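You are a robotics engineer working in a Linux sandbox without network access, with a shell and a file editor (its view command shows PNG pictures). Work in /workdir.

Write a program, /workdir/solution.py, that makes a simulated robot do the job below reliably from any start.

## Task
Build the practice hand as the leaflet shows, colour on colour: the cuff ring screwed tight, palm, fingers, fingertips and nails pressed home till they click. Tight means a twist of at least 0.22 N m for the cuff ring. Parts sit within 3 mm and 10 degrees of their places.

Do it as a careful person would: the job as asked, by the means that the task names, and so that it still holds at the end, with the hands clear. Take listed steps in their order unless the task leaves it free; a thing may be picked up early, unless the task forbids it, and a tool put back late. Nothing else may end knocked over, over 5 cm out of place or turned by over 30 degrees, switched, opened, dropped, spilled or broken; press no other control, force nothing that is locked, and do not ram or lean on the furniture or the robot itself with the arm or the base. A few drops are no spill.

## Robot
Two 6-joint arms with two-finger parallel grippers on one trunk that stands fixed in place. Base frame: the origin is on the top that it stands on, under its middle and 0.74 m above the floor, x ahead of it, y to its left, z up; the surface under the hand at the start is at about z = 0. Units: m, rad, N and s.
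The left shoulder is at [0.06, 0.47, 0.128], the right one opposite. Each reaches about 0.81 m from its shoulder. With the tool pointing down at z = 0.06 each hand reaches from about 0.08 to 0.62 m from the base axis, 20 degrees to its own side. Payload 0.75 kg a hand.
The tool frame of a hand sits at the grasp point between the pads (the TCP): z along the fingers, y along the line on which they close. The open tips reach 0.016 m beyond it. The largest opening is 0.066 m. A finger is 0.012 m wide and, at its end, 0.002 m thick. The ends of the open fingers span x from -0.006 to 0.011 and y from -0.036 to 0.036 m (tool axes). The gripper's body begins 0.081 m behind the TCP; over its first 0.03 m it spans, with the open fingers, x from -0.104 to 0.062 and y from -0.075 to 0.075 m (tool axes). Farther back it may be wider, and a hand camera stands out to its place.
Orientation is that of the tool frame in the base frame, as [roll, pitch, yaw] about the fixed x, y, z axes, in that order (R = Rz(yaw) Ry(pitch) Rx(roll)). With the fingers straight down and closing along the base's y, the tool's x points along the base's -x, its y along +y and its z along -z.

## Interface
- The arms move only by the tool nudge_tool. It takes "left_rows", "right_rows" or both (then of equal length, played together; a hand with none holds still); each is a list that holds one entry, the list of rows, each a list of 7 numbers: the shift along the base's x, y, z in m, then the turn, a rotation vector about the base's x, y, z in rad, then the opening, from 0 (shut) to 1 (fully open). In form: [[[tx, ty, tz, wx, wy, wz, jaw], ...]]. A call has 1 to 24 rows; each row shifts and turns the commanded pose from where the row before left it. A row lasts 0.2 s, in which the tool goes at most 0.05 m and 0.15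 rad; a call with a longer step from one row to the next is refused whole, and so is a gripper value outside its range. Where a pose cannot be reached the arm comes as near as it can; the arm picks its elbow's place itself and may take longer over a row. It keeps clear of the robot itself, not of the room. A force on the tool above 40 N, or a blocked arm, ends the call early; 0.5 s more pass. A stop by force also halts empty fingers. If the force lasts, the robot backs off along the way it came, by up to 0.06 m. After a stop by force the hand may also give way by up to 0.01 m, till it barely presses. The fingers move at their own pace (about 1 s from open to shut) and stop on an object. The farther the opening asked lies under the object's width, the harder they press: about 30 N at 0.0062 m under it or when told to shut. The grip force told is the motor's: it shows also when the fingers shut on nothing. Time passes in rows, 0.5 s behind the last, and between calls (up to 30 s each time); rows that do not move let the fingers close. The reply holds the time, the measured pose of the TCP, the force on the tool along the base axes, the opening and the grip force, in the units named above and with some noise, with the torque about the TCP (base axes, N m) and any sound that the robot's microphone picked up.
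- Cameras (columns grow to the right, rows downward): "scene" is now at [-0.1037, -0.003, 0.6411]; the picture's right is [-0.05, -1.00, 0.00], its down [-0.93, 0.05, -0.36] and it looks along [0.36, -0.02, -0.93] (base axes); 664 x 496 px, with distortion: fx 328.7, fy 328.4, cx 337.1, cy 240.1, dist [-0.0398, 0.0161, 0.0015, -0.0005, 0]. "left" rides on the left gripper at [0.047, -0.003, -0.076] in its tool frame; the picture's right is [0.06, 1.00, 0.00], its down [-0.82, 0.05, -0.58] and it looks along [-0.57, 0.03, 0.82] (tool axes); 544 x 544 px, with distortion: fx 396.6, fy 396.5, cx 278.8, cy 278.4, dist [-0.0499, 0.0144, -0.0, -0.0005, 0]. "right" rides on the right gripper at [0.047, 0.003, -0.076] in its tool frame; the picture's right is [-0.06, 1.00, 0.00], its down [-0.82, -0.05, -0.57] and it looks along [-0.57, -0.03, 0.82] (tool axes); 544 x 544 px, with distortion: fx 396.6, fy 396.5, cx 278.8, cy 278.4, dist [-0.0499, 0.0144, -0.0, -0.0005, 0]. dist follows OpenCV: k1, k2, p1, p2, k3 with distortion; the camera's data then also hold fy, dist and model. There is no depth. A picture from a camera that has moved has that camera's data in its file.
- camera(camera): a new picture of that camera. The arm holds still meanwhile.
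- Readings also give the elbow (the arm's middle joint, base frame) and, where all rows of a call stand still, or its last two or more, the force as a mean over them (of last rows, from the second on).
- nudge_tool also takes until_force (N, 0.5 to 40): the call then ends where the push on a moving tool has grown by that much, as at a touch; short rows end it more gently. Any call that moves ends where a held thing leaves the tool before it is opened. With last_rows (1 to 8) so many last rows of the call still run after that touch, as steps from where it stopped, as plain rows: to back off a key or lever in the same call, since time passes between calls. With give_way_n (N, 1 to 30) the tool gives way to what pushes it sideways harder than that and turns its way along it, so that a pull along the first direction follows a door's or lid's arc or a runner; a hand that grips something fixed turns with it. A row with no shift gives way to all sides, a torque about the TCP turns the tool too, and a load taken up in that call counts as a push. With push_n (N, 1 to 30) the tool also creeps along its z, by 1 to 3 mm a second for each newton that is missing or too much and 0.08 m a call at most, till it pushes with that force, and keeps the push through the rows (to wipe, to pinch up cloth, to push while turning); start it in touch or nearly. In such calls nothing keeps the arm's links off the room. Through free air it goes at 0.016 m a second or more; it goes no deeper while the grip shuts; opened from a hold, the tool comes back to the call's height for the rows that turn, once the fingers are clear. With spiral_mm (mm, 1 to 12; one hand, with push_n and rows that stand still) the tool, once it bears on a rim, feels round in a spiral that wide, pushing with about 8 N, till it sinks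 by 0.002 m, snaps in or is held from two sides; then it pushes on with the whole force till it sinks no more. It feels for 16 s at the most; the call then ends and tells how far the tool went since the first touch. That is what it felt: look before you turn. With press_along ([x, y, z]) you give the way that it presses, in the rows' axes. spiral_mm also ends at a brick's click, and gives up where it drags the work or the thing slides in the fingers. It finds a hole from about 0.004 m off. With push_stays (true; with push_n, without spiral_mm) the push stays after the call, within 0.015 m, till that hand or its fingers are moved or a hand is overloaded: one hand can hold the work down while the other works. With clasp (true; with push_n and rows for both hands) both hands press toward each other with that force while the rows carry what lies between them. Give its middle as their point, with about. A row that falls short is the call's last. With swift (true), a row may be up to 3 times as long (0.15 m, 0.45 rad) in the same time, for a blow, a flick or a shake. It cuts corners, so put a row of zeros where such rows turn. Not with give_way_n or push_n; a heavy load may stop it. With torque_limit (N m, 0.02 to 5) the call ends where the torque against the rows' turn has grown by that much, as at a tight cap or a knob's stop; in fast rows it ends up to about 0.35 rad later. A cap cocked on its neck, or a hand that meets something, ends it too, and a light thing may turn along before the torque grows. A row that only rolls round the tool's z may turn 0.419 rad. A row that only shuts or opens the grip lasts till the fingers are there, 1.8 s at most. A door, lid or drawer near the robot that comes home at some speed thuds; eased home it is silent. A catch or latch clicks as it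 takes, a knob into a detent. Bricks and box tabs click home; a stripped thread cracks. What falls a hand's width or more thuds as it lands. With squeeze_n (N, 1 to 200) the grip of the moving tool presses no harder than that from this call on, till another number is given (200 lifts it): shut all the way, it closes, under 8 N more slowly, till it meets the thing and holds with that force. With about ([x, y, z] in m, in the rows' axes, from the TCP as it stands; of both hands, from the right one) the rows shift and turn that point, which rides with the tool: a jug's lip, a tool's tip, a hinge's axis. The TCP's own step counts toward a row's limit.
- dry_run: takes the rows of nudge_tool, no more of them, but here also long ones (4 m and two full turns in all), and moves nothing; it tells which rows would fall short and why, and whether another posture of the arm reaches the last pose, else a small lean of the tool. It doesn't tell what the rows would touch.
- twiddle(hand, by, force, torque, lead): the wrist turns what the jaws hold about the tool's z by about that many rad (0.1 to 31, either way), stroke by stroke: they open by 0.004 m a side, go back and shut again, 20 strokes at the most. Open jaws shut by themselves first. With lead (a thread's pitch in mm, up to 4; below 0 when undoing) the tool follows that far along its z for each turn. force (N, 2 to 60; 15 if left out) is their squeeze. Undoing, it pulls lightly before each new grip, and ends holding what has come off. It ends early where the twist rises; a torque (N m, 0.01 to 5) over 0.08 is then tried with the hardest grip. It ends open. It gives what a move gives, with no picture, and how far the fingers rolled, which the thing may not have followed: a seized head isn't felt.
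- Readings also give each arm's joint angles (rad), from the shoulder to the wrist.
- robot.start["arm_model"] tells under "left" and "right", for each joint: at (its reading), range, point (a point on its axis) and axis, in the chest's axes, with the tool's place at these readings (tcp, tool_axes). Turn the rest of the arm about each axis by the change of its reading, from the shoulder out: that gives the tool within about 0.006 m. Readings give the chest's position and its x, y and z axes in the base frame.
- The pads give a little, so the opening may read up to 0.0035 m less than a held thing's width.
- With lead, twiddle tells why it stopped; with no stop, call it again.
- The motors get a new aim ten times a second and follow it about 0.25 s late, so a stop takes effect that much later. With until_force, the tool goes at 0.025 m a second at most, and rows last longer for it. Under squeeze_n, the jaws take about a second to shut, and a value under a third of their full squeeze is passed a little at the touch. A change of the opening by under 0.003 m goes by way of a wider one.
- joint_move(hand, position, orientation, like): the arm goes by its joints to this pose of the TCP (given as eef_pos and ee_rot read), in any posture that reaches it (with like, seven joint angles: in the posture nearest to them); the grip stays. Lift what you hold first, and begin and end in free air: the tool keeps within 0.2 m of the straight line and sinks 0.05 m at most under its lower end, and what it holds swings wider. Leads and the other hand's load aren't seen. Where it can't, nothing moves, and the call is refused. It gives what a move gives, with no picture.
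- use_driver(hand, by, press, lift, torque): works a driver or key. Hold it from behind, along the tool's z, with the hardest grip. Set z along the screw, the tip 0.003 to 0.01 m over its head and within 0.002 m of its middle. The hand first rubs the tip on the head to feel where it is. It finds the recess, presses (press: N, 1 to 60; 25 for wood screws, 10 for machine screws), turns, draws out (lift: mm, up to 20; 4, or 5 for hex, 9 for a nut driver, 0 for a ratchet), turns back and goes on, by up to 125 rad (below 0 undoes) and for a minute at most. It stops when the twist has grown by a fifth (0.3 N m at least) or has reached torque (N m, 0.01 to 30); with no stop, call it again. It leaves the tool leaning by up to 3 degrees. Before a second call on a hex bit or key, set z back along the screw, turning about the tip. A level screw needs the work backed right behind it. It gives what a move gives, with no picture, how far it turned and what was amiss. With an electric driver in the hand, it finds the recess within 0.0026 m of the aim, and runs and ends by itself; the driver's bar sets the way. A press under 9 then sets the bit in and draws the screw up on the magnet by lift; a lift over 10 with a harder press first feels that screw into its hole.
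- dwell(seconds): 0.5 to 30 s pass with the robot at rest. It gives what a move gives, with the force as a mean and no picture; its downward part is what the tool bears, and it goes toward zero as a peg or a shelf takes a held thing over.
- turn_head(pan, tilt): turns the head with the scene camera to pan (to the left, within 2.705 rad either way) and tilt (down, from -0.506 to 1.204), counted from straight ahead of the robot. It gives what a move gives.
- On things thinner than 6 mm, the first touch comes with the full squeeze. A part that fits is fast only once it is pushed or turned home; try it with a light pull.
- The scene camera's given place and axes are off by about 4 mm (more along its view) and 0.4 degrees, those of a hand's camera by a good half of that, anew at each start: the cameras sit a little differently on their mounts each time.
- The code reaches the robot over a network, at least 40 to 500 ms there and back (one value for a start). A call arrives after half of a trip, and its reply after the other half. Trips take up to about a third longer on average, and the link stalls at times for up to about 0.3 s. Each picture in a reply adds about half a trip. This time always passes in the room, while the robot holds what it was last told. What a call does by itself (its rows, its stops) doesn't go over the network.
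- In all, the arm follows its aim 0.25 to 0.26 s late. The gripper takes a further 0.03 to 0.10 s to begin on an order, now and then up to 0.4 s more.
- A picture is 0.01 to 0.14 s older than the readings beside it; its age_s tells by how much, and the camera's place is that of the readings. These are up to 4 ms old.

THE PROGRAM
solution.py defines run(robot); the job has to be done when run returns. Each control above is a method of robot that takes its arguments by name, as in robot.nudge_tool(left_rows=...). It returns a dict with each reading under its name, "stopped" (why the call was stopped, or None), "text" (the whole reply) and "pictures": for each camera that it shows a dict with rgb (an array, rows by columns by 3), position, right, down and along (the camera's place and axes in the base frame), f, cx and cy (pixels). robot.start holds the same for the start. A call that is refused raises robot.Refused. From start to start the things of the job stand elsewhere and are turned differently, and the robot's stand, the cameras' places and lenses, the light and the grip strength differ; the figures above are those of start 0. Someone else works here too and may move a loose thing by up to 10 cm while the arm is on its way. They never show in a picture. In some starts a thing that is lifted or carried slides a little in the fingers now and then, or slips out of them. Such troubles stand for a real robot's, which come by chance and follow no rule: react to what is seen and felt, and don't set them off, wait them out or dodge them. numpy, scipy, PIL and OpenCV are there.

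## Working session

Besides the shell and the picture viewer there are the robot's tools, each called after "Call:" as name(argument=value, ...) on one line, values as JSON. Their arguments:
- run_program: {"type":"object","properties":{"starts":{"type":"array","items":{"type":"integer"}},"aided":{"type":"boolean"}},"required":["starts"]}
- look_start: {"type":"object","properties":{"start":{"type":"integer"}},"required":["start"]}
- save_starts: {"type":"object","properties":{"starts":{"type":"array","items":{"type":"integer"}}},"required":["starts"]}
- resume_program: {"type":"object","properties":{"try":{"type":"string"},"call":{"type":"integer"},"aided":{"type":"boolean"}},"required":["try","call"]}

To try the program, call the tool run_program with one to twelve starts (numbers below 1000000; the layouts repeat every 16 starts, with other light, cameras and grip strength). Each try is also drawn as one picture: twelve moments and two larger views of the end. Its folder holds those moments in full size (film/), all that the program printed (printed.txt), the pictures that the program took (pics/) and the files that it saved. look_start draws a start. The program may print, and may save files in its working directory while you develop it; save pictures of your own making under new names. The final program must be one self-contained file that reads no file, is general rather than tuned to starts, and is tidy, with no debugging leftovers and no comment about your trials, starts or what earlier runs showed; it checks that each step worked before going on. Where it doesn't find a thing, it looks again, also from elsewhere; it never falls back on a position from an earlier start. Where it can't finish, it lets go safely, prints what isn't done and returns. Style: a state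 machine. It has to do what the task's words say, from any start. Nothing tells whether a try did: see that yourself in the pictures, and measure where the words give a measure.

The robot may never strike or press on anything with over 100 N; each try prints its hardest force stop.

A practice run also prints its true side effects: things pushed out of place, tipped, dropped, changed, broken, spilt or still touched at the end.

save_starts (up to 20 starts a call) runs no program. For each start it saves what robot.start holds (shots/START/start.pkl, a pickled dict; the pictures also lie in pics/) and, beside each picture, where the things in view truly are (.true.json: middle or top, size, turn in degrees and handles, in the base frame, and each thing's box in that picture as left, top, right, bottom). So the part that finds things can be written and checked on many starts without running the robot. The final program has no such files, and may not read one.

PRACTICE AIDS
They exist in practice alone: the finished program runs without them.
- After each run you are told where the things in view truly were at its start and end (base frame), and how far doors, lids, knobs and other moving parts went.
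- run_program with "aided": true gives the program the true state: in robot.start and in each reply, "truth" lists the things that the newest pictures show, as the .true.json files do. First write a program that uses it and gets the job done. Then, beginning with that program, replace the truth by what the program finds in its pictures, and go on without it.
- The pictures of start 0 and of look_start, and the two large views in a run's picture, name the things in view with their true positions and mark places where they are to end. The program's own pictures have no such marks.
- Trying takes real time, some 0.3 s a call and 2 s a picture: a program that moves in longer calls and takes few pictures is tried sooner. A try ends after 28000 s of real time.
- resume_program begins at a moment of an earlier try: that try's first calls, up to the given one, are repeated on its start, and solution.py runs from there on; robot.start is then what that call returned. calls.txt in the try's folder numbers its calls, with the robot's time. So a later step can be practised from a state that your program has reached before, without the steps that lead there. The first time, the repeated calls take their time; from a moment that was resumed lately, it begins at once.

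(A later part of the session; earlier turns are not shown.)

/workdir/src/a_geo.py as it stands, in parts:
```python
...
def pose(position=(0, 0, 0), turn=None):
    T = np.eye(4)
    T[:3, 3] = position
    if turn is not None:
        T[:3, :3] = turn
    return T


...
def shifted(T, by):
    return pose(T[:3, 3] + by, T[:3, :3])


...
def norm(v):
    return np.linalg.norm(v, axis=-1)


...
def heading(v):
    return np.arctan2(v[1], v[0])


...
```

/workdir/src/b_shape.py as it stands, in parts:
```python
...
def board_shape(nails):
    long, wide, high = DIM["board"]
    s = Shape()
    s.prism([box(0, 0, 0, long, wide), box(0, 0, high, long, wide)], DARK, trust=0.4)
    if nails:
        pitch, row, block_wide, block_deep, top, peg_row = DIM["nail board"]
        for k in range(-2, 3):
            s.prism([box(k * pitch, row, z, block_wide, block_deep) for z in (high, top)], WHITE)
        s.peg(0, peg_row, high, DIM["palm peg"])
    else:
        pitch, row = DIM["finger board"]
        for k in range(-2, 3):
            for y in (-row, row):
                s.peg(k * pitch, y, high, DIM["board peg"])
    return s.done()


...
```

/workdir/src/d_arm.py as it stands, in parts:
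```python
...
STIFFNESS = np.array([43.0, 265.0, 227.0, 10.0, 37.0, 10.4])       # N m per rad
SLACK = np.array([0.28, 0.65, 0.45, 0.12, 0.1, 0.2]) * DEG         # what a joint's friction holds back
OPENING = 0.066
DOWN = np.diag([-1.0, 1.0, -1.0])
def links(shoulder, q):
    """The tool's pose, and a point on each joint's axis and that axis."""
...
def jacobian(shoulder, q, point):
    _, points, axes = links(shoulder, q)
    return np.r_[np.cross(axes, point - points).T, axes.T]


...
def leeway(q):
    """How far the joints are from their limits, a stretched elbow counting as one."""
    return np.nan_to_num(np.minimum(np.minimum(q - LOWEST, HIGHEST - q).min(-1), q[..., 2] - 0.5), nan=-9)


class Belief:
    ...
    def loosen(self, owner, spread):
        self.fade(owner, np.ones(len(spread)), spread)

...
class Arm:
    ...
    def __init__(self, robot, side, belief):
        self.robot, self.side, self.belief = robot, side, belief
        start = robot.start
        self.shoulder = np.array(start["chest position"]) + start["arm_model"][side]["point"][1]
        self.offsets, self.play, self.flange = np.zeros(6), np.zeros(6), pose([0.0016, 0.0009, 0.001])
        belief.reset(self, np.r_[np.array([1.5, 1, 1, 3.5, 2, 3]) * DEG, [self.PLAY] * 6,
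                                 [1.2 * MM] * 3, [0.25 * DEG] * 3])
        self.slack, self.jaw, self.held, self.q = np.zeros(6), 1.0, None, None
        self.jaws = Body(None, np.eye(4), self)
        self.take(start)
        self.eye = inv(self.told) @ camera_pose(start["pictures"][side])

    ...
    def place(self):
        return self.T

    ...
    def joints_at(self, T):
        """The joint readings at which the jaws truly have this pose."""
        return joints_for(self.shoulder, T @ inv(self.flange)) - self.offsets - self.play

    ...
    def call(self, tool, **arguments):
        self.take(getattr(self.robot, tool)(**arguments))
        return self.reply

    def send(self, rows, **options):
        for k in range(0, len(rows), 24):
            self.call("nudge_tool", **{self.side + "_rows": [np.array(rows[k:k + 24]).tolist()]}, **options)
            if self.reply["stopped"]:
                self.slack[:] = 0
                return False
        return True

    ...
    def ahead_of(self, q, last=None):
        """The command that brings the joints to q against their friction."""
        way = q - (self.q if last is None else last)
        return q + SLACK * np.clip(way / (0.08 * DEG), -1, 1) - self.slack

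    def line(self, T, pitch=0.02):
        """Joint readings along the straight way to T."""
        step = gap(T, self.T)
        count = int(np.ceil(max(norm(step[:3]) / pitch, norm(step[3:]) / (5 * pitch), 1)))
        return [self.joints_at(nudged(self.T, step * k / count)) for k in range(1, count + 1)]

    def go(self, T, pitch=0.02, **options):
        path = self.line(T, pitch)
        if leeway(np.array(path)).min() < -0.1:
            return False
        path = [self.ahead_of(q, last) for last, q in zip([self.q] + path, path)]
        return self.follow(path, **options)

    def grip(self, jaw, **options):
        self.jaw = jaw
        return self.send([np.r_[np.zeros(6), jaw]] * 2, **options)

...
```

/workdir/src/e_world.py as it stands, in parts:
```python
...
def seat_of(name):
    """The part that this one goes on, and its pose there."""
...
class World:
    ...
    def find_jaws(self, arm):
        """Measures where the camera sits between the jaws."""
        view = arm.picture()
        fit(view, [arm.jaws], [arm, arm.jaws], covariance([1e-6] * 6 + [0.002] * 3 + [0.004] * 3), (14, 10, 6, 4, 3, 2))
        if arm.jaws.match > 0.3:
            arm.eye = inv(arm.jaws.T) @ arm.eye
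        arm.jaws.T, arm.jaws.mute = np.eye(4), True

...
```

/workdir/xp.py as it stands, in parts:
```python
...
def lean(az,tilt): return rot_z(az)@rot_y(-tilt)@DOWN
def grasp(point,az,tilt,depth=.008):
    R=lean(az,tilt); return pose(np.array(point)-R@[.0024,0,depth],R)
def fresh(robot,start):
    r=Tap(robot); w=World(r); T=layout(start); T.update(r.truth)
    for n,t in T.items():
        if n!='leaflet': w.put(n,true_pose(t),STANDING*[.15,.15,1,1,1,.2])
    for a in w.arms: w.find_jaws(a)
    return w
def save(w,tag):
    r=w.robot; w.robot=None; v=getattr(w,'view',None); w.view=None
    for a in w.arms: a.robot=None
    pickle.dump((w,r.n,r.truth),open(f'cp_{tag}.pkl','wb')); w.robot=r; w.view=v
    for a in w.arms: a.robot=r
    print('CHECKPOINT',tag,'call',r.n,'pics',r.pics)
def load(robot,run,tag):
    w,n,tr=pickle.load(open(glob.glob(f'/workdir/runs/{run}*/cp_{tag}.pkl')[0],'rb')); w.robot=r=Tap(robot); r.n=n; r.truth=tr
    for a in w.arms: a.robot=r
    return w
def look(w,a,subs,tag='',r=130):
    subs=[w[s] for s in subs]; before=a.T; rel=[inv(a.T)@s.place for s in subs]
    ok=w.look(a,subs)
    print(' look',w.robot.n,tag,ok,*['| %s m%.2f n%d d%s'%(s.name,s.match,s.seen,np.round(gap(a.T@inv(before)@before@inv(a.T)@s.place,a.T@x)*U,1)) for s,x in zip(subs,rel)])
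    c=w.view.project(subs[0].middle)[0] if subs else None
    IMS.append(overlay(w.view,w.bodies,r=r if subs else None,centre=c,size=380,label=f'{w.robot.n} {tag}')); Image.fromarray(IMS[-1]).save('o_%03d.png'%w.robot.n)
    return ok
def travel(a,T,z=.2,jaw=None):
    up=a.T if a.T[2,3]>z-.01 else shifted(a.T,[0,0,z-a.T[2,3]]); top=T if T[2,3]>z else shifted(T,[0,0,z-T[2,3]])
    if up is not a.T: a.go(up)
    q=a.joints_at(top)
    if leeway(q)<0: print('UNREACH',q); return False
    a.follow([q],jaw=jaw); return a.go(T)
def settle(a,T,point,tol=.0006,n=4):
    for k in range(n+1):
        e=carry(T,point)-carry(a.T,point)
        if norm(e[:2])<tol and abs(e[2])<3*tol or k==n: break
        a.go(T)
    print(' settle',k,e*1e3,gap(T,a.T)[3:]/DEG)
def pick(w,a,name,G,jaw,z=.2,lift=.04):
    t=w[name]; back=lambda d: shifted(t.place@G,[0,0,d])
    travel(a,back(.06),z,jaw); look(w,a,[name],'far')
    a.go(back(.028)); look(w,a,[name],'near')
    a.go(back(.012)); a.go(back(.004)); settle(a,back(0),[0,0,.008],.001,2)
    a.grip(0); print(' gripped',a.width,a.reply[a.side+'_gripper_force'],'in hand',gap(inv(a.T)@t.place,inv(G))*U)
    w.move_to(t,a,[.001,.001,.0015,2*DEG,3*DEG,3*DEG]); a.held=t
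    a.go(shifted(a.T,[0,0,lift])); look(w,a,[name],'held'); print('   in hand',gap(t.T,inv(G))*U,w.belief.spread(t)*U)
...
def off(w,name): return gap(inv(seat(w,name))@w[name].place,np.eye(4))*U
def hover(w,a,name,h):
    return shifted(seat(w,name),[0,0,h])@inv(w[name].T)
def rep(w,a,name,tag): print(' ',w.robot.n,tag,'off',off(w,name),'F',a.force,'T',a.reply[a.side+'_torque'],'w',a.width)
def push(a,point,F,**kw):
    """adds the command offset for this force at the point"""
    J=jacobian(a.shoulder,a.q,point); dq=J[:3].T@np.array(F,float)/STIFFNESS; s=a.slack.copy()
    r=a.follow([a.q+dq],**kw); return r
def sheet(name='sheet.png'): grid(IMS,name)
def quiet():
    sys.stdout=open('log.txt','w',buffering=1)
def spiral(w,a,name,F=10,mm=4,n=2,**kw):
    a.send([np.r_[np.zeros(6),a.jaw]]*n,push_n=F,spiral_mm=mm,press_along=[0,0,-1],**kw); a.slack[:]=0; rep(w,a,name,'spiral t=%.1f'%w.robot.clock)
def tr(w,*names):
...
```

Call:
run_program(starts=[8], aided=true)

```text
start 8: the program ran to its end; ended at 231 s after 208 calls; force stops 0; side effects: none; picture: runs/017_start8/film.png
truly, at the start (base frame, m): practice hand base middle [0.211, 0.017, 0.019], turned 8.0 degrees; wrist piece middle [0.059, 0.199, 0.025], turned -80.0 degrees; cuff ring middle [0.075, -0.132, 0.008], turned -136.0 degrees; palm piece middle [0.331, -0.139, 0.055], turned -2.0 degrees; red-banded finger middle [0.119, 0.254, 0.019], turned -90.0 degrees; red-banded fingertip middle [0.189, 0.464, 0.018], turned 10.0 degrees; red nail tip middle [0.236, -0.224, 0.03], turned -57.0 degrees; yellow-banded finger middle [0.318, 0.435, 0.025], turned 70.0 degrees; yellow-banded fingertip middle [0.162, 0.347, 0.02], turned -74.0 degrees; green-banded finger middle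 [0.353, 0.049, 0.027], turned 158.0 degrees; green-banded fingertip middle [0.263, 0.289, 0.032], turned -130.0 degrees; blue-banded finger middle [0.257, 0.126, 0.026], turned 134.0 degrees; blue-banded fingertip middle [0.098, 0.026, 0.021], turned 69.0 degrees; purple-banded finger middle [0.339, 0.185, 0.02], turned -165.0 degrees; purple-banded fingertip middle [0.249, 0.376, 0.028], turned -143.0 degrees; finger board middle [0.247, 0.285, 0.009], turned -90.0 degrees
truly, at the end (base frame, m): practice hand base middle [0.211, 0.017, 0.019], turned 8.0 degrees; wrist piece middle [0.059, 0.199, 0.025], turned -80.0 degrees; cuff ring middle [0.075, -0.132, 0.008], turned -136.0 degrees; palm piece middle [0.331, -0.139, 0.055], turned -2.0 degrees; red-banded finger middle [0.119, 0.254, 0.019], turned -90.0 degrees; red-banded fingertip middle [0.189, 0.464, 0.018], turned 10.0 degrees; red nail tip middle [0.236, -0.224, 0.03], turned -57.0 degrees; yellow-banded finger middle [0.318, 0.435, 0.025], turned 70.0 degrees; yellow-banded fingertip middle [0.162, 0.347, 0.02], turned -74.0 degrees; green-banded finger middle [0.353, 0.049, 0.027], turned 158.0 degrees; green-banded fingertip middle [0.263, 0.289, 0.032], turned -130.0 degrees; blue-banded finger middle [0.257, 0.126, 0.026], turned 134.0 degrees; blue-banded fingertip middle [0.098, 0.026, 0.021], turned 69.0 degrees; purple-banded finger middle [0.339, 0.185, 0.02], turned -165.0 degrees; purple-banded fingertip middle [0.249, 0.376, 0.028], turned -143.0 degrees; finger board middle [0.247, 0.285, 0.009], turned -90.0 degrees
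s end (1 is at the shoulder); short by 0.375 m and 0.0 rad; no clear posture reaches the last pose from here)', 'truth': [{'name': 'practice hand base', 'centre': [0.211, 0.017, 0.019], 'size': [0.12, 0.12, 0.038], 'yaw': 8.0, 'tilt': 0, 'foot_top_z': [0.0, 0.038]}, {'name': 'wrist piece', 'centre': [0.059, 0.199, 0.025], 'size': [0.049, 0.049, 0.049], 'yaw': -80.0, 'tilt': 0, 'foot_top_z': [0.0, 0.049]}, {'name': 'cuff ring', 'centre': [0.075, -0.132, 0.008], 'size': [0.058, 0.058, 0.015], 'yaw': -136.0, 'tilt': 0, 'foot_top_z': [0.0, 0.015]}, {'name': 'palm piece', 'centre': [0.331, -0.139, 0.055], 'size': [0.123, 0.032, 0.109], 'yaw': -2.0, 'tilt': 0, 'foot_top_z': [0.0, 0.109]}, {'name': 'red-banded finger', 'centre': [0.119, 0.254, 0.019], 'size': [0.026, 0.021, 0.037], 'yaw': -90.0, 'tilt': 0, 'foot_top_z': [0.0, 0.037]}, {'name': 'red-banded fingertip', 'centre': [0.189, 0.464, 0.018], 'size': [0.02, 0.02, 0.036], 'yaw': 10.0, 'tilt': 0, 'foot_top_z': [0.0, 0.036]}, {'name': 'red nail tip', 'centre': [0.236, -0.224, 0.03], 'size': [0.017, 0.007, 0.036], 'yaw': -57.0, 'tilt': 0, 'foot_top_z': [0.012, 0.048]}, {'name': 'yellow-banded finger', 'centre': [0.318, 0.435, 0.025], 'size': [0.022, 0.018, 0.049], 'yaw': 70.0, 'tilt': 0, 'foot_top_z': [0.0, 0.049]}, {'name': 'yellow-banded fingertip', 'centre': [0.162, 0.347, 0.02], 'size': [0.018, 0.017, 0.04], 'yaw': -74.0, 'tilt': 0, 'foot_top_z': [0.0, 0.04]}, {'name': 'green-banded finger', 'centre': [0.353, 0.049, 0.027], 'size': [0.02, 0.019, 0.054], 'yaw': 158.0, 'tilt': 0, 'foot_top_z': [0.0, 0.054]}, {'name': 'green-banded fingertip', 'centre': [0.263, 0.289, 0.032], 'size': [0.018, 0.018, 0.043], 'yaw': -130.0, 'tilt': 0, 'foot_top_z': [0.01, 0.053]}, {'name': 'blue-banded finger', 'centre': [0.257, 0.126, 0.026],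 'size': [0.02, 0.018, 0.051], 'yaw': 134.0, 'tilt': 0, 'foot_top_z': [0.0, 0.051]}, {'name': 'blue-banded fingertip', 'centre': [0.098, 0.026, 0.021], 'size': [0.017, 0.017, 0.041], 'yaw': 69.0, 'tilt': 0, 'foot_top_z': [0.0, 0.041]}, {'name': 'purple-banded finger', 'centre': [0.339, 0.185, 0.02], 'size': [0.022, 0.016, 0.04], 'yaw': -165.0, 'tilt': 0, 'foot_top_z': [0.0, 0.04]}, {'name': 'purple-banded fingertip', 'centre': [0.249, 0.376, 0.028], 'size': [0.016, 0.016, 0.036], 'yaw': -143.0, 'tilt': 0, 'foot_top_z': [0.01, 0.046]}, {'name': 'finger board', 'centre': [0.247, 0.285, 0.009], 'size': [0.25, 0.11, 0.017], 'yaw': -90.0, 'tilt': 0, 'foot_top_z': [0.0, 0.017]}], 'pictures': {}}
```

```bash
cd /workdir && head -c 1500 runs/017_start8/printed.txt; echo; cat > an.py <<'E'
from dev import *
log,sh=pickle.load(open('runs/017_start8/log.pkl','rb'))
for s in (0,1):
    A=np.array([l[2][s][0] for l in log]);Q=np.array([l[2][s][1] for l in log]);W=np.array([np.r_[l[2][s][2],l[2][s][3]] for l in log]); rest=np.array([l[1] for l in log])
    tau=np.array([jacobian(sh[s],q,links(sh[s],q)[0][:3,3]).T@w for q,w in zip(Q,W)])
    E=(A-Q)/DEG; dA=np.diff(A,axis=0,prepend=A[:1])/DEG; dQ=np.diff(Q,axis=0,prepend=Q[:1])/DEG
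    print('arm',s)
    for j in range(6):
        up=dA[:,j]>2; dn=dA[:,j]<-2
        k=np.polyfit(E[:,j]*DEG,-tau[:,j],1); res=(-tau[:,j]-np.polyval(k,E[:,j]*DEG))/k[0]/DEG
        print(j,'up %.2f+-%.2f dn %.2f+-%.2f'%(E[up,j].mean(),E[up,j].std(),E[dn,j].mean(),E[dn,j].std()),'rest: up %.2f dn %.2f'%(E[up&(rest>0),j].mean(),E[dn&(rest>0),j].mean()),'K %.0f b %.2f res deg %.2f (rest %.2f)'%(k[0],k[1],res.std(),res[rest>0].std()))
    if s==0:
        for i in range(2,30): print(rest[i],dA[i],dQ[i],E[i])
E
python3 an.py
```

```text
jm 0.8 [-0.06 -0.12 -0.12 -0.03  0.03 -0.06]
jm 0.8 [ 0.01 -0.25  0.03 -0.01 -0.01 -0.05]
{'stopped': None, 'text': 'left hand would fall short: row 2 (row 2: joint 5 at its end (1 is at the shoulder); short by 0.375 m and 0.0 rad; no clear posture reaches the last pose from here)', 'left hand would fall short': 'row 2 (row 2: joint 5 at its end (1 is at the shoulder); short by 0.375 m and 0.0 rad; no clear posture reaches the last pose from here)', 'truth': [{'name': 'practice hand base', 'centre': [0.211, 0.017, 0.019], 'size': [0.12, 0.12, 0.038], 'yaw': 8.0, 'tilt': 0, 'foot_top_z': [0.0, 0.038]}, {'name': 'wrist piece', 'centre': [0.059, 0.199, 0.025], 'size': [0.049, 0.049, 0.049], 'yaw': -80.0, 'tilt': 0, 'foot_top_z': [0.0, 0.049]}, {'name': 'cuff ring', 'centre': [0.075, -0.132, 0.008], 'size': [0.058, 0.058, 0.015], 'yaw': -136.0, 'tilt': 0, 'foot_top_z': [0.0, 0.015]}, {'name': 'palm piece', 'centre': [0.331, -0.139, 0.055], 'size': [0.123, 0.032, 0.109], 'yaw': -2.0, 'tilt': 0, 'foot_top_z': [0.0, 0.109]}, {'name': 'red-banded finger', 'centre': [0.119, 0.254, 0.019], 'size': [0.026, 0.021, 0.037], 'yaw': -90.0, 'tilt': 0, 'foot_top_z': [0.0, 0.037]}, {'name': 'red-banded fingertip', 'centre': [0.189, 0.464, 0.018], 'size': [0.02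, 0.02, 0.036], 'yaw': 10.0, 'tilt': 0, 'foot_top_z': [0.0, 0.036]}, {'name': 'red nail tip', 'centre': [0.236, -0.224, 0.03], 'size': [0.017, 0.007, 0.036], 'yaw': -57.0, 'tilt': 0, 'foot_top_z': [0.012, 0.048]}, {'name': 'yellow-banded f
arm 0
0 up 0.30+-0.18 dn -0.47+-0.20 rest: up 0.13 dn -0.45 K 27 b 0.05 res deg 0.42 (rest 0.42)
1 up -0.08+-0.11 dn -0.89+-0.19 rest: up -0.15 dn -0.89 K 31 b 0.16 res deg 0.87 (rest 0.84)
2 up -0.14+-0.11 dn -1.19+-0.15 rest: up -0.18 dn -1.13 K 140 b 1.64 res deg 0.22 (rest 0.23)
3 up 0.26+-0.19 dn -0.05+-0.21 rest: up 0.20 dn -0.02 K 11 b -0.00 res deg 0.83 (rest 0.81)
4 up 0.11+-0.13 dn -0.22+-0.13 rest: up 0.15 dn -0.18 K 23 b 0.07 res deg 1.31 (rest 1.19)
5 up 0.17+-0.24 dn -0.39+-0.21 rest: up 0.10 dn -0.37 K 5 b 0.00 res deg 0.55 (rest 0.56)
0 [ 1.52  0.23 -1.02  1.73 -1.18 -0.28] [ 0.61 -0.02  0.1   1.85 -1.01 -0.05] [ 0.28 -0.45 -1.17  0.16 -0.3  -0.21]
3 [0. 0. 0. 0. 0. 0.] [-0.03 -0.1  -0.05  0.08 -0.07 -0.04] [ 0.31 -0.35 -1.13  0.08 -0.23 -0.17]
0 [-0.09  1.66  1.04  0.06  0.05 -0.17] [ 0.22  1.22  0.   -0.01 -0.13 -0.09] [ 0.    0.08 -0.09  0.14 -0.05 -0.25]
0 [-0.06  0.39 -0.38 -0.01  0.11  0.19] [ 0.13  0.45  0.24 -0.08  0.01  0.06] [-0.19  0.02 -0.71  0.22  0.04 -0.12]
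0 [-0.16  0.06  0.42  0.06  0.05 -0.24] [-0.06  0.08 -0.05  0.33  0.1  -0.09] [-0.29  0.   -0.23 -0.06 -0.   -0.27]
2 [-2.64 -2.81 -2.43 -1.04  0.26  1.85] [-2.42 -1.9  -1.78 -1.13  0.47  1.53] [-0.51 -0.9  -0.88  0.02 -0.22  0.06]
2 [ 0.01 -0.93  1.16 -0.23 -0.15 -0.44] [-0.04 -1.24  0.44 -0.34 -0.34 -0.01] [-0.45 -0.6  -0.17  0.13 -0.02 -0.37]
2 [-0.09  0.18  0.46  0.07 -0.03  0.1 ] [-0.14  0.03  0.46  0.21 -0.06  0.05] [-0.4  -0.45 -0.17 -0.01  0.01 -0.32]
2 [-0.23  0.4  -0.26  0.01 -0.05  0.1 ] [-0.41 -0.03  0.05  0.1  -0.05 -0.15] [-0.22 -0.02 -0.47 -0.1   0.01 -0.07]
0 [ 4.56 -0.46  2.49 -0.99 -0.8   1.32] [ 3.71  0.06  2.26 -0.95 -0.82  0.69] [ 0.64 -0.54 -0.24 -0.14  0.03  0.55]
0 [ 0.4   0.42 -0.38  0.1  -0.22 -0.08] [ 0.74  0.01  0.05 -0.19 -0.12  0.43] [ 0.3  -0.13 -0.67  0.14 -0.08  0.05]
0 [-0.05  0.24 -0.49 -0.07 -0.04  0.07] [ 0.05  0.18 -0.02  0.03 -0.27  0.03] [ 0.2  -0.08 -1.14  0.04  0.16  0.09]
0 [ 0.2  -0.67 -0.39 -0.11 -0.03  0.07] [ 0.32  0.04 -0.28 -0.16 -0.11  0.43] [ 0.08 -0.79 -1.24  0.09  0.23 -0.27]
2 [-4.48 -1.57  1.73 -2.2  -0.4   0.28] [-3.77 -1.8   0.57 -2.23 -0.    0.13] [-0.63 -0.56 -0.09  0.12 -0.17 -0.12]
3 [0. 0. 0. 0. 0. 0.] [-0.1  -0.    0.04  0.14  0.   -0.14] [-0.53 -0.56 -0.12 -0.02 -0.17  0.02]
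2 [-0.12 -1.44  0.99  0.1  -0.29 -0.33] [-0.17 -1.18  0.89 -0.02 -0.13  0.15] [-0.48 -0.82 -0.03  0.1  -0.33 -0.45]
2 [-0.26 -0.42 -0.11  0.    0.08 -0.09] [-0.52 -0.6   0.1   0.09 -0.03 -0.38] [-0.22 -0.63 -0.23  0.01 -0.22 -0.15]
2 [ 0.18 -0.73 -0.17 -0.09  0.09 -0.23] [ 0.04 -0.71 -0.03 -0.16 -0.05 -0.2 ] [-0.07 -0.65 -0.37  0.09 -0.08 -0.18]
0 [ 1.17  5.71 -4.39  4.29  1.23  0.34] [ 0.76  5.2  -3.75  4.05  1.35 -0.06] [ 0.34 -0.14 -1.01  0.32 -0.2   0.22]
0 [ 0.08 -1.47  0.68 -0.28  0.15  0.34] [ 0.06 -0.78 -0.02  0.07 -0.14  0.2 ] [ 0.36 -0.83 -0.31 -0.02  0.09  0.36]
0 [ 0.13  0.54 -0.28  0.02 -0.05  0.14] [ 0.21  0.07 -0.13 -0.02  0.05  0.32] [ 0.28 -0.36 -0.46  0.02 -0.    0.17]
0 [-0.08 -0.04 -0.17 -0.09  0.19 -0.09] [ 0.05  0.02 -0.02 -0.05  0.17  0.01] [ 0.15 -0.41 -0.61 -0.03  0.02  0.08]
2 [-1.35  0.24  1.32  0.48  1.89 -2.5 ] [-0.83 -0.    0.94  0.38  1.59 -1.93] [-0.37 -0.17 -0.23  0.07  0.33 -0.48]
2 [ 0.17 -1.25  0.42  0.12 -0.11  0.47] [ 0.13 -0.73  0.4  -0.1   0.17  0.18] [-0.33 -0.69 -0.22  0.29  0.05 -0.2 ]
2 [ 0.29  0.4   0.27  0.13  0.14 -0.17] [ 0.    0.03  0.19  0.25  0.29 -0.  ] [-0.05 -0.31 -0.14  0.18 -0.1  -0.37]
2 [-0.    0.42 -0.2   0.05  0.04  0.08] [-0.1   0.11  0.03  0.03 -0.13 -0.17] [ 0.05  0.   -0.38  0.2   0.07 -0.12]
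0 [ 2.05  1.14  2.01 -0.7  -1.48 -0.84] [ 1.91  1.29  1.79 -0.47 -1.42 -0.48] [ 0.18 -0.16 -0.15 -0.03  0.   -0.48]
3 [0. 0. 0. 0. 0. 0.] [ 0.03  0.05  0.02 -0.04  0.03  0.04] [ 0.15 -0.21 -0.18  0.01 -0.03 -0.52]
arm 1
0 up 0.35+-0.20 dn -0.31+-0.14 rest: up 0.32 dn -0.22 K 28 b -0.03 res deg 0.40 (rest 0.40)
1 up -0.25+-0.15 dn -0.91+-0.20 rest: up -0.10 dn -0.90 K 18 b -0.01 res deg 1.56 (rest 1.47)
2 up 0.05+-0.17 dn -1.02+-0.18 rest: up -0.04 dn -0.88 K 129 b 1.02 res deg 0.27 (rest 0.24)
3 up 0.05+-0.15 dn -0.28+-0.17 rest: up 0.03 dn -0.24 K 9 b 0.00 res deg 0.98 (rest 0.93)
4 up -0.03+-0.22 dn -0.44+-0.18 rest: up -0.12 dn -0.18 K 32 b 0.12 res deg 1.05 (rest 0.93)
5 up 0.40+-0.25 dn -0.30+-0.24 rest: up 0.44 dn -0.14 K 5 b -0.00 res deg 0.49 (rest 0.52)
```

```bash
cd /workdir
python3 - <<'E'
import re
s=open('src/d_arm.py').read()
s=s.replace("SLACK = np.array([0.28, 0.65, 0.45, 0.12, 0.1, 0.2]) * DEG         # what a joint's friction holds back\n",
"SLACK = np.array([0.32, 0.36, 0.48, 0.13, 0.14, 0.26]) * DEG       # what a joint's friction holds back\nSAG = np.array([0.0, -0.5, -0.55, 0.0, -0.1, 0.0]) * DEG           # and what the arm's weight does\n")
s=s.replace("self.slack, self.jaw, self.held, self.q = np.zeros(6), 1.0, None, None","self.sag, self.jaw, self.held, self.q, self.aim = SAG.copy(), 1.0, None, None, None")
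a=s.index("    def send(self"); b=s.index("    def line(self")
s=s[:a]+'''    def sync(self):
        """Sets the command to a known pose: the one at which the arm stays where it is."""
        self.aim = self.q + self.sag
        T = links(self.shoulder, self.aim)[0]
        try:
            self.call("joint_move", hand=self.side, position=T[:3, 3].tolist(),
                      orientation=Rotation.from_matrix(T[:3, :3]).as_euler("xyz").tolist(),
                      like=self.reply[self.side + "_joint angles"])
        except self.robot.Refused:
            pass

    def send(self, rows, **options):
        for k in range(0, len(rows), 24):
            self.call("nudge_tool", **{self.side + "_rows": [np.array(rows[k:k + 24]).tolist()]}, **options)
            if self.reply["stopped"]:
                self.aim = self.q.copy()
                return False
        return True

    def command(self, aims, jaw=None, pace=1.0, rest=0, **options):
        """Takes the command through these joint angles."""
        self.jaw = self.jaw if jaw is None else jaw
        rows = []
        for a, b in zip([self.aim] + list(aims), aims):
            count = 1
            while True:
                poses = [links(self.shoulder, q)[0] for q in np.linspace(a, b, count + 1)]
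                steps = np.array([gap(B, A) for A, B in zip(poses, poses[1:])])
                over = max(norm(steps[:, :3]).max() / 0.047, norm(steps[:, 3:]).max() / 0.143,
                           np.abs(b - a).max() / count / 0.2) / pace
                if over <= 1:
                    break
                count = int(np.ceil(count * over))
            rows += [np.r_[step, self.jaw] for step in steps]
        self.aim = np.array(aims[-1])
        return self.send(rows + [np.r_[np.zeros(6), self.jaw]] * rest, **options)

    def follow(self, path, **options):
        """Takes the joints through these readings, with the command ahead of their friction and sag."""
        aims, lag = [], self.aim - self.q
        for last, q in zip([self.q] + list(path), path):
            way = np.clip((q - last) / (0.12 * DEG), -1, 1)
            lag = lag + np.abs(way) * (self.sag + SLACK * np.sign(way) - lag)
            aims.append(q + lag)
        done = self.command(aims, **options)
        if done and np.abs(self.q - q).max() < 1.5 * DEG:
            self.sag = self.sag + 0.3 * (q - self.q) * (np.abs(way) == 1)
        return done

'''+s[b:]
s=s.replace('''        path = [self.ahead_of(q, last) for last, q in zip([self.q] + path, path)]
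''','')
open('src/d_arm.py','w').write(s)
s=open('xp.py').read()
s=s.replace("    for a in w.arms: a.robot=r\n    return w","    for a in w.arms:\n        a.robot=r\n        if not hasattr(a,'aim'): a.sag=SAG.copy(); a.sync()\n    return w")
s=s.replace("for a in w.arms: w.find_jaws(a)","for a in w.arms: w.find_jaws(a); a.sync()")
s=s.replace("dq=J[:3].T@np.array(F,float)/STIFFNESS; s=a.slack.copy()\n    r=a.follow([a.q+dq],**kw)","dq=J[:3].T@np.array(F,float)/STIFFNESS\n    r=a.command([a.aim+dq],**kw)")
s=s.replace(" a.slack[:]=0;","")
open('xp.py','w').write(s)
E
cat > t.py <<'E'
from xp import *
w,n,tr=pickle.load(open('runs/015_start8/cp_palm.pkl','rb'))
L,R=w.arms
for n,t in w.things.items(): print(n,t.place[:3,3]*1e3,round(heading(t.place[:3,0])/DEG))
def opts(name,zs,az,tl):
    t=w[name]; S=np.eye(4); chain=[]; n=name
    while n!='palm': p,T=seat_of(n); S=T@S; n=p
    S=w['palm'].place@S
    for a in w.arms:
        for A in az:
            for T in tl:
                G=grasp([0,0,zs],A*DEG,T*DEG)
                l1=leeway(a.joints_at(t.place@G)); l2=leeway(a.joints_at(shifted(S@G,[0,0,.04])))
                if min(l1,l2)>0: print(name,a.side,A,T,'%.2f %.2f'%(l1,l2))
for n in ('blue finger','green finger','blue tip','green tip','blue nail','green nail'): opts(n,.025,(0,180),(0,15,30,45))
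E
python3 t.py
```

```text
base [187.01 -26.56  -0.42] 59
wrist [187.07 -26.81  26.32] 59
ring [187.02 -26.57  20.6 ] 59
palm [186.95 -27.1   62.16] 59
red finger [118.77 252.1   -0.01] -90
red tip [189. 464.   0.] 10
red nail [ 238.85 -225.14   18.08] -58
yellow finger [318.58 436.6    0.  ] 70
yellow tip [161.18 346.88  -0.02] -74
green finger [353.28  49.79   0.13] 158
green tip [262.68 289.32  10.03] -130
blue finger [257.45 125.96   0.09] 134
blue tip [98.06 26.49 -0.05] 69
purple finger [341.21 185.59   0.05] -165
purple tip [249. 376.  10.] -143
finger board [246.59 285.3    0.05] -90
blue finger left 0 0 0.15 0.22
blue finger left 180 0 0.86 0.18
blue finger left 180 15 0.52 0.53
blue finger left 180 30 0.19 0.79
blue finger left 180 45 0.16 0.99
blue finger right 0 30 0.11 0.89
blue finger right 0 45 0.23 0.54
green finger left 180 15 0.71 0.39
green finger left 180 30 0.51 0.70
green finger left 180 45 0.42 0.93
blue tip left 180 15 0.61 0.31
blue tip left 180 30 0.34 0.63
blue tip left 180 45 0.30 0.88
blue tip right 0 0 0.62 0.12
blue tip right 0 15 0.69 0.59
blue tip right 0 30 0.33 0.92
blue tip right 0 45 0.16 0.67
blue tip right 180 0 0.20 0.16
green tip left 180 15 0.79 0.06
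green tip left 180 30 0.79 0.50
green tip left 180 45 0.57 0.78Traceback (most recent call last):
  File "/workdir/t.py", line 15, in <module>
    for n in ('blue finger','green finger','blue tip','green tip','blue nail','green nail'): opts(n,.025,(0,180),(0,15,30,45))
                                                                                             ~~~~^^^^^^^^^^^^^^^^^^^^^^^^^^^^^
  File "/workdir/t.py", line 6, in opts
    t=w[name]; S=np.eye(4); chain=[]; n=name
      ~^^^^^^
  File "/workdir/src/e_world.py", line 59, in __getitem__
    return self.things[name]
           ~~~~~~~~~~~^^^^^^
KeyError: 'blue nail'
```

```bash
cd /workdir && cat >> xp.py <<'E'
def goal(w,name):
    S=np.eye(4); n=name
    while n!='palm': n,T=seat_of(n); S=T@S
    return w['palm'].place@S
def grip_point(name):
    c,k=name.split()
    if k=='finger': d=DIM[name]; return [d[2]*MM,0,(d[3]-8)*MM]
    if k=='tip': return [0,0,(DIM[name][2]-5)*MM]
    return [0,(-DIM[name][1]+1.5)*MM,.0265]
def carry_over(w,a,name,az,tilt,jaw=.55):
    t=w[name]; G=grasp(grip_point(name),az*DEG,tilt*DEG); parent=seat_of(name)[0]
    w.belief.loosen(t,[.002,.002,0,0,0,.03])
    pick(w,a,name,G,jaw,.14,.035)
    z=hover(w,a,name,.045)[2,3]
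    travel(a,hover(w,a,name,.045),z); look(w,a,[parent,name],'over',170); rep(w,a,name,'over')
    a.go(hover(w,a,name,.022)); look(w,a,[parent,name],'over',130); rep(w,a,name,'over')
    h=.012 if t.kind!='nail' else .009
    a.go(hover(w,a,name,h+.004)); settle(a,hover(w,a,name,h),inv(t.T)[:3,:3].T@np.zeros(3)+t.T[:3,3],.0008,3); rep(w,a,name,'ready')
def finish(w,a,name,jaw=.55):
    t=w[name]; parent=seat_of(name)[0]
    w.belief.loosen(t,[.001]*3+[.05]*3); look(w,a,[parent,name],'sp',130); rep(w,a,name,'looked'); tr(w,name)
    a.grip(jaw); w.put(name,seat_of(name)[1],SEATED*[2,2,10,4,4,4],w[parent]); a.held=None
    a.go(shifted(a.T,-.04*a.T[:3,2])); a.sync(); look(w,a,[parent,name],'free',130); rep(w,a,name,'looked'); tr(w,name)
def park(a):
    s=np.sign(a.shoulder[1]); a.go(shifted(a.T,[0,0,max(0,.29-a.T[2,3])])); a.follow([a.joints_at(pose([.25,s*.38,.28],lean(-s*.6,.3)))])
E
cat > solution.py <<'E'
import sys; sys.path.insert(0,'/workdir')
from xp import *
def run(robot):
  quiet()
  try:
    w=load(robot,'015','palm'); L,R=w.arms
    red=w['red nail'].place
    for k,c in enumerate(('blue','green','red','purple','yellow')):
        if c!='red': w.put(c+' nail',red@pose([(k-2)*.048,0,0]),STANDING*[.15,.15,1,1,1,.2])
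    w.put('nail board',red@pose([0,.0359,-.018]),STANDING*[.15,.15,1,1,1,.2])
    park(R)
    for name in ('green finger','green tip'):
        carry_over(w,L,name,180,30); save(w,name.split()[1]+'over')
        spiral(w,L,name,12); finish(w,L,name)
    park(L); save(w,'tipdone')
    name='green nail'
    print([(t,leeway(R.joints_at(w[name].place@grasp(grip_point(name),0,t*DEG))),leeway(R.joints_at(shifted(goal(w,name),[0,0,.045])@grasp(grip_point(name),0,t*DEG)))) for t in (0,15,25,35)])
    carry_over(w,R,name,0,25,.35); save(w,'nailover')
    spiral(w,R,name,10,3); finish(w,R,name,.35); save(w,'nail')
  finally: sheet()
E
```

```text
(no output)
```

Call:
resume_program(try="015_start8", call=150, aided=true)

```text
start 8: the program ran to its end; ended at 357 s after 82 calls; force stops 0; side effects: none; picture: runs/018_start8/film.png
truly, at the start (base frame, m): practice hand base middle [0.211, 0.017, 0.019], turned 8.0 degrees; wrist piece middle [0.059, 0.199, 0.025], turned -80.0 degrees; cuff ring middle [0.075, -0.132, 0.008], turned -136.0 degrees; palm piece middle [0.331, -0.139, 0.055], turned -2.0 degrees; red-banded finger middle [0.119, 0.254, 0.019], turned -90.0 degrees; red-banded fingertip middle [0.189, 0.464, 0.018], turned 10.0 degrees; red nail tip middle [0.236, -0.224, 0.03], turned -57.0 degrees; yellow-banded finger middle [0.318, 0.435, 0.025], turned 70.0 degrees; yellow-banded fingertip middle [0.162, 0.347, 0.02], turned -74.0 degrees; green-banded finger middle [0.353, 0.049, 0.027], turned 158.0 degrees; green-banded fingertip middle [0.263, 0.289, 0.032], turned -130.0 degrees; blue-banded finger middle [0.257, 0.126, 0.026], turned 134.0 degrees; blue-banded fingertip middle [0.098, 0.026, 0.021], turned 69.0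 degrees; purple-banded finger middle [0.339, 0.185, 0.02], turned -165.0 degrees; purple-banded fingertip middle [0.249, 0.376, 0.028], turned -143.0 degrees; finger board middle [0.247, 0.285, 0.009], turned -90.0 degrees
truly, at the end (base frame, m): practice hand base middle [0.187, -0.027, 0.019], turned 57.0 degrees; wrist piece middle [0.187, -0.027, 0.05], turned 58.0 degrees; cuff ring middle [0.187, -0.027, 0.026], turned -180.0 degrees; palm piece middle [0.175, -0.189, 0.025], turned -102.0 degrees; red-banded finger middle [0.119, 0.254, 0.019], turned -90.0 degrees; red-banded fingertip middle [0.189, 0.464, 0.018], turned 10.0 degrees; red nail tip middle [0.237, -0.225, 0.03], turned -57.0 degrees; yellow-banded finger middle [0.318, 0.435, 0.025], turned 70.0 degrees; yellow-banded fingertip middle [0.162, 0.347, 0.02], turned -74.0 degrees; yellow nail tip middle [0.289, -0.306, 0.03], turned -57.0 degrees; green-banded finger middle [0.105, -0.088, 0.009], turned -78.0 degrees; green-banded fingertip middle [0.111, -0.271, 0.009], turned -11.0 degrees; blue-banded finger middle [0.257, 0.126, 0.026], turned 134.0 degrees; blue-banded fingertip middle [0.098, 0.026, 0.021], turned 69.0 degrees; blue nail tip middle [0.212, -0.153, 0.013], turned -146.0 degrees; purple-banded finger middle [0.339, 0.185, 0.02], turned -165.0 degrees
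```

```bash
cd /workdir && cat runs/018*/log.txt
```

```text
 look 157 far True | green finger m0.78 n208 d[ 2.1 -0.9 -2.1  0.1  0.1 -0.6]
 look 159 near True | green finger m0.68 n302 d[-0.6  0.4 -1.1  0.1  0.4 -0.9]
 settle 0 [ 0.53  0.03 -2.58] [ 0.2   0.03 -0.11]
 gripped 0.0167 30.5 in hand [ 1.37 -0.74  1.8   0.08  0.27  0.18]
 look 164 held True | green finger m0.62 n254 d[-0.8  0.8  0.5 -0.4  0.2 -0.2]
   in hand [ 2.03 -0.31  0.8   0.52  0.27  0.14] [0.14 0.14 0.28 0.59 0.39 0.95]
 look 168 over False | palm m0.01 n109 d[ 0.  0.  0.  0.  0. -0.] | green finger m0.58 n253 d[ 0.  0. -0. -0.  0. -0.]
  168 over off [ 0.39 -1.1  47.88 -0.6   0.12  0.08] F [-1.9  5.4 -2.4] T [-0.01, -0.04, 0.07] w 0.0167
 look 170 over False | palm m0.01 n105 d[ 0.  0.  0. -0.  0.  0.] | green finger m0.57 n250 d[ 0.  0.  0. -0.  0.  0.]
  170 over off [-0.15 -1.   21.93 -0.26 -0.07 -0.13] F [ 2.9 -5.   2.3] T [0.06, -0.01, 0.01] w 0.0167
 settle 1 [ 0.67 -0.11  1.82] [-0.3  -0.14  0.23]
  172 ready off [-0.3   0.65 10.18  0.28 -0.19 -0.23] F [ 2.7 -5.6  1.6] T [0.07, 0.02, 0.06] w 0.0167
CHECKPOINT fingerover call 172 pics 5
  173 spiral t=266.4 off [  0.84   3.13 -62.42  -0.36   0.41  -0.89] F [ 0.1 -0.7  1.3] T [0.06, 0.06, 0.0] w 0.0167
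 look 174 sp False | palm m0.03 n509 d[ 0.  0.  0.  0. -0.  0.] | green finger m0.52 n10 d[ 0.  0.  0. -0.  0.  0.]
  174 looked off [  0.84   3.13 -62.42  -0.36   0.41  -0.89] F [ 0.1 -0.7  1.3] T [0.06, 0.06, 0.0] w 0.0167
   TRUE green finger ([0.18, -0.032, 0.127], 59.0, 1, [0.099, 0.154])
 look 178 free False | palm m0.01 n101 d[ 0.  0.  0. -0. -0.  0.] | green finger m0.00 n0 d[-0. -0. -0. -0. -0.  0.]
  178 looked off [0. 0. 0. 0. 0. 0.] F [ 0.9 -3.5  0.9] T [0.09, 0.03, -0.01] w 0.0366
   TRUE green finger ([0.105, -0.088, 0.009], -77.0, 92, [-0.004, 0.022])
 look 182 far True | green tip m0.77 n264 d[ 2.1  0.1  0.3  0.1 -0.2  0.4]
 look 184 near True | green tip m0.73 n300 d[ 0.2 -0.4  0.1 -0.1  0.1  0.1]
 settle 1 [-0.05 -0.43  1.47] [-0.4   0.02 -0.18]
 gripped 0.0164 31.1 in hand [-0.19 -0.31 -1.72  0.26  0.31  0.19]
 look 190 held True | green tip m0.79 n199 d[-0.5  0.1 -0.  -0.3  0.5  0. ]
   in hand [ 0.04  0.14 -1.82  0.08  0.88  0.29] [0.16 0.15 0.22 0.37 0.81 0.58]
 look 194 over False | green finger m0.03 n125 d[ 0.  0.  0.  0. -0. -0.] | green tip m0.70 n198 d[ 0.  0.  0.  0. -0. -0.]
  194 over off [-0.06 -1.46 42.8  -0.23 -0.21  0.02] F [ 0.7 -1.3 -0.1] T [0.05, -0.01, -0.07] w 0.0164
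 look 196 over False | green finger m0.03 n207 d[ 0.  0.  0. -0. -0.  0.] | green tip m0.63 n201 d[-0.  0.  0. -0.  0. -0.]
  196 over off [-0.51 -0.46 14.78  0.53 -0.65 -0.39] F [ 2.7 -8.3  3.8] T [0.1, -0.03, 0.07] w 0.0164
 settle 0 [-0.19  0.7   0.6 ] [-0.45 -0.05 -0.  ]
  197 ready off [-0.55 -0.51 11.4   0.27 -0.36  0.  ] F [ 4.1 -8.1  3.4] T [0.06, 0.05, -0.01] w 0.0164
CHECKPOINT tipover call 197 pics 12
  198 spiral t=308.2 off [  2.44   3.11 -63.72  -0.16  -0.11  -0.51] F [ 0.9 -2.4  1.5] T [0.06, 0.0, -0.01] w 0.0164
 look 199 sp False | green finger m0.02 n190 d[-0.  0.  0.  0. -0. -0.] | green tip m0.25 n70 d[-0.  0.  0.  0. -0.  0.]
  199 looked off [  2.44   3.11 -63.72  -0.16  -0.11  -0.51] F [ 0.9 -2.4  1.5] T [0.06, 0.0, -0.01] w 0.0164
   TRUE green tip ([0.179, -0.032, 0.164], 55.0, 1, [0.143, 0.186])
 look 203 free False | green finger m0.00 n121 d[-0. -0.  0.  0. -0.  0.] | green tip m0.00 n0 d[-0. -0.  0.  0. -0.  0.]
  203 looked off [0. 0. 0. 0. 0. 0.] F [ 0.1  0.5 -1.1] T [0.03, 0.03, 0.0] w 0.0363
   TRUE green tip ([0.111, -0.271, 0.009], -11.0, 90, [-0.002, 0.019])
CHECKPOINT tipdone call 205 pics 14
[(0, np.float64(0.835668082695063), np.float64(0.04817567044850213)), (15, np.float64(0.7260461290367521), np.float64(0.5207984550685676)), (25, np.float64(0.6151357534535631), np.float64(0.7688150478555875)), (35, np.float64(0.5355910544757396), np.float64(0.9714553001505501))]
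 look 208 far False | green nail m0.00 n119 d[-0.  0.  0.  0. -0.  0.]
 look 210 near False | green nail m0.00 n138 d[ 0.  0.  0. -0. -0.  0.]
 settle 2 [  0.16  -0.99 -10.24] [-0.15  0.43 -0.04]
 gripped 0.0 22.1 in hand [ 5.36 -2.13 11.56  1.09  0.27 -0.31]
 look 217 held False | green nail m0.04 n128 d[ 0.  0.  0.  0.  0. -0.]
   in hand [ 5.36 -2.13 11.56  1.09  0.27 -0.31] [1.  1.  1.5 2.  3.  3. ]
 look 221 over False | green tip m0.01 n226 d[-0. -0.  0. -0.  0. -0.] | green nail m0.02 n130 d[-0. -0.  0. -0.  0. -0.]
  221 over off [ 0.73 -0.37 40.71 -0.22  0.92  0.09] F [0.8 4.4 2.4] T [-0.09, 0.02, -0.01] w 0.0
 look 223 over False | green tip m0.04 n235 d[-0. -0.  0.  0. -0.  0.] | green nail m0.02 n125 d[ 0. -0.  0.  0. -0.  0.]
  223 over off [ 1.47 -1.51 21.75 -0.13  0.22 -0.13] F [2.7 6.5 3.9] T [-0.03, 0.03, 0.07] w 0.0
 settle 2 [-0.16 -0.3   1.03] [ 0.26  0.01 -0.12]
  226 ready off [ 0.3   0.03  7.97 -0.14  0.21  0.12] F [1.5 6.2 3.1] T [-0.02, -0.02, -0.12] w 0.0
CHECKPOINT nailover call 226 pics 19
  227 spiral t=353.3 off [ -2.72   0.56 -70.39   0.22  -0.17   0.89] F [1.4 4.5 1. ] T [-0.08, 0.03, 0.06] w 0.0
 look 228 sp False | green tip m0.07 n57 d[ 0. -0.  0.  0.  0.  0.] | green nail m0.00 n68 d[ 0. -0.  0.  0.  0.  0.]
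  228 looked off [ -2.72   0.56 -70.39   0.22  -0.17   0.89] F [1.4 4.5 1. ] T [-0.08, 0.03, 0.06] w 0.0
   TRUE green nail ([0.211, -0.184, 0.03], -57.0, 0, [0.012, 0.048])
 look 232 free False | green tip m0.00 n135 d[ 0.  0.  0.  0. -0.  0.] | green nail m0.00 n0 d[ 0.  0. -0.  0. -0.  0.]
  232 looked off [0. 0. 0. 0. 0. 0.] F [0.8 5.4 0.3] T [-0.09, -0.02, -0.03] w 0.0229
   TRUE green nail ([0.211, -0.184, 0.03], -57.0, 0, [0.012, 0.048])
CHECKPOINT nail call 232 pics 21
```

View /workdir/runs/018_start8/film.png

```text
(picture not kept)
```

```bash
cd /workdir && sed -n 149,160p runs/018*/calls.txt; ls runs/018*/film
```

```text
149 228.7 s nudge_tool
150 228.8 s camera
151 229.6 s joint_move
152 230.5 s joint_move
153 232.3 s nudge_tool
154 235.0 s nudge_tool
155 237.4 s nudge_tool
156 238.4 s nudge_tool
157 238.5 s camera
158 239.6 s nudge_tool
159 239.7 s camera
160 240.7 s nudge_tool
00_96s.png
01_111s.png
02_126s.png
03_133s.png
04_152s.png
05_175s.png
06_195s.png
07_232s.png
08_266s.png
09_281s.png
10_325s.png
11_357s.png
```

```bash
cd /workdir
cat >> xp.py <<'E'
def insert(w,a,name,h,F=12,mm=4,tries=3):
    t=w[name]; parent=seat_of(name)[0]; subs=[parent if name!='palm' else 'base',name]; r=130 if name!='palm' else 270
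    for k in range(tries):
        a.go(hover(w,a,name,h+.011)); ok=look(w,a,subs,'over',r); rep(w,a,name,'over')
        if not ok: raise Exception('lost')
        a.go(hover(w,a,name,h+.006)); settle(a,hover(w,a,name,h+.0025),t.T[:3,3],.0008,3); rep(w,a,name,'ready')
        t0=w.robot.clock; spiral(w,a,name,F,mm); print('   took',w.robot.clock-t0)
        snap='heard' in a.reply['text']
        w.belief.loosen(t,[.001]*3+[.04]*3); look(w,a,subs,'sp',r); rep(w,a,name,'looked'); tr(w,name)
        if not snap and off(w,name)[2]<h*1e3-2:
            for j in range(5):
                push(a,t.place[:3,3],[0,0,-5]); rep(w,a,name,'push'); snap='heard' in a.reply['text']
                if snap: break
            w.belief.loosen(t,[.001]*3+[.04]*3); look(w,a,subs,'pushed',r); rep(w,a,name,'looked')
        if snap: return True
        a.go(shifted(a.T,[0,0,.015])); a.sync(); w.belief.loosen(t,[.001]*3+[.04]*3)
    raise Exception('failed')
def release(w,a,name,jaw=.55):
    parent=seat_of(name)[0]
    a.grip(jaw); w.put(name,seat_of(name)[1],SEATED*[2,2,10,4,4,4],w[parent]); a.held=None
    a.go(shifted(a.T,-.04*a.T[:3,2])); a.sync(); look(w,a,[name],'free',130); rep(w,a,name,'looked'); tr(w,name)
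def fetch(w,a,name,az,tilt,jaw=.55):
    t=w[name]; G=grasp(grip_point(name),az*DEG,tilt*DEG); parent=seat_of(name)[0]
    w.belief.loosen(t,[.002,.002,0,0,0,.03])
    pick(w,a,name,G,jaw,.14,.035)
    z=hover(w,a,name,.045)[2,3]
    travel(a,hover(w,a,name,.045),z); look(w,a,[parent,name],'over',170); rep(w,a,name,'over')
E
cat > solution.py <<'E'
import sys; sys.path.insert(0,'/workdir')
from xp import *
def run(robot):
  quiet()
  try:
    w=load(robot,'015','ring'); L,R=w.arms
    red=w['red nail'].place
    for k,c in enumerate(('blue','green','red','purple','yellow')):
        if c!='red': w.put(c+' nail',red@pose([(k-2)*.048,0,0]),STANDING*[.15,.15,1,1,1,.2])
    w.put('nail board',red@pose([0,.0359,-.018]),STANDING*[.15,.15,1,1,1,.2])
    w.belief.loosen(w['base'],[.002,.002,0,0,0,.05]); look(w,R,['base','wrist'],'base',250); tr(w,'base')
    t=w['palm']; w.belief.loosen(t,[.002,.002,0,0,0,.02]); G=grasp([-3*MM,0,.078],0,0,.010)
    pick(w,R,'palm',G,.8,.2,.03)
    travel(R,hover(w,R,'palm',.05),.21); look(w,R,['base','palm'],'over',270)
    insert(w,R,'palm',.013); release(w,R,'palm',.8)
    park(R); save(w,'palm')
    for name in ('green finger','green tip'):
        fetch(w,L,name,180,30); insert(w,L,name,.009); release(w,L,name)
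    park(L); save(w,'tip')
    name='green nail'
    fetch(w,R,name,0,25,.35); save(w,'nailover'); insert(w,R,name,.006,10,3); release(w,R,name,.35); save(w,'nail')
  finally: sheet()
E
```

```text
(no output)
```

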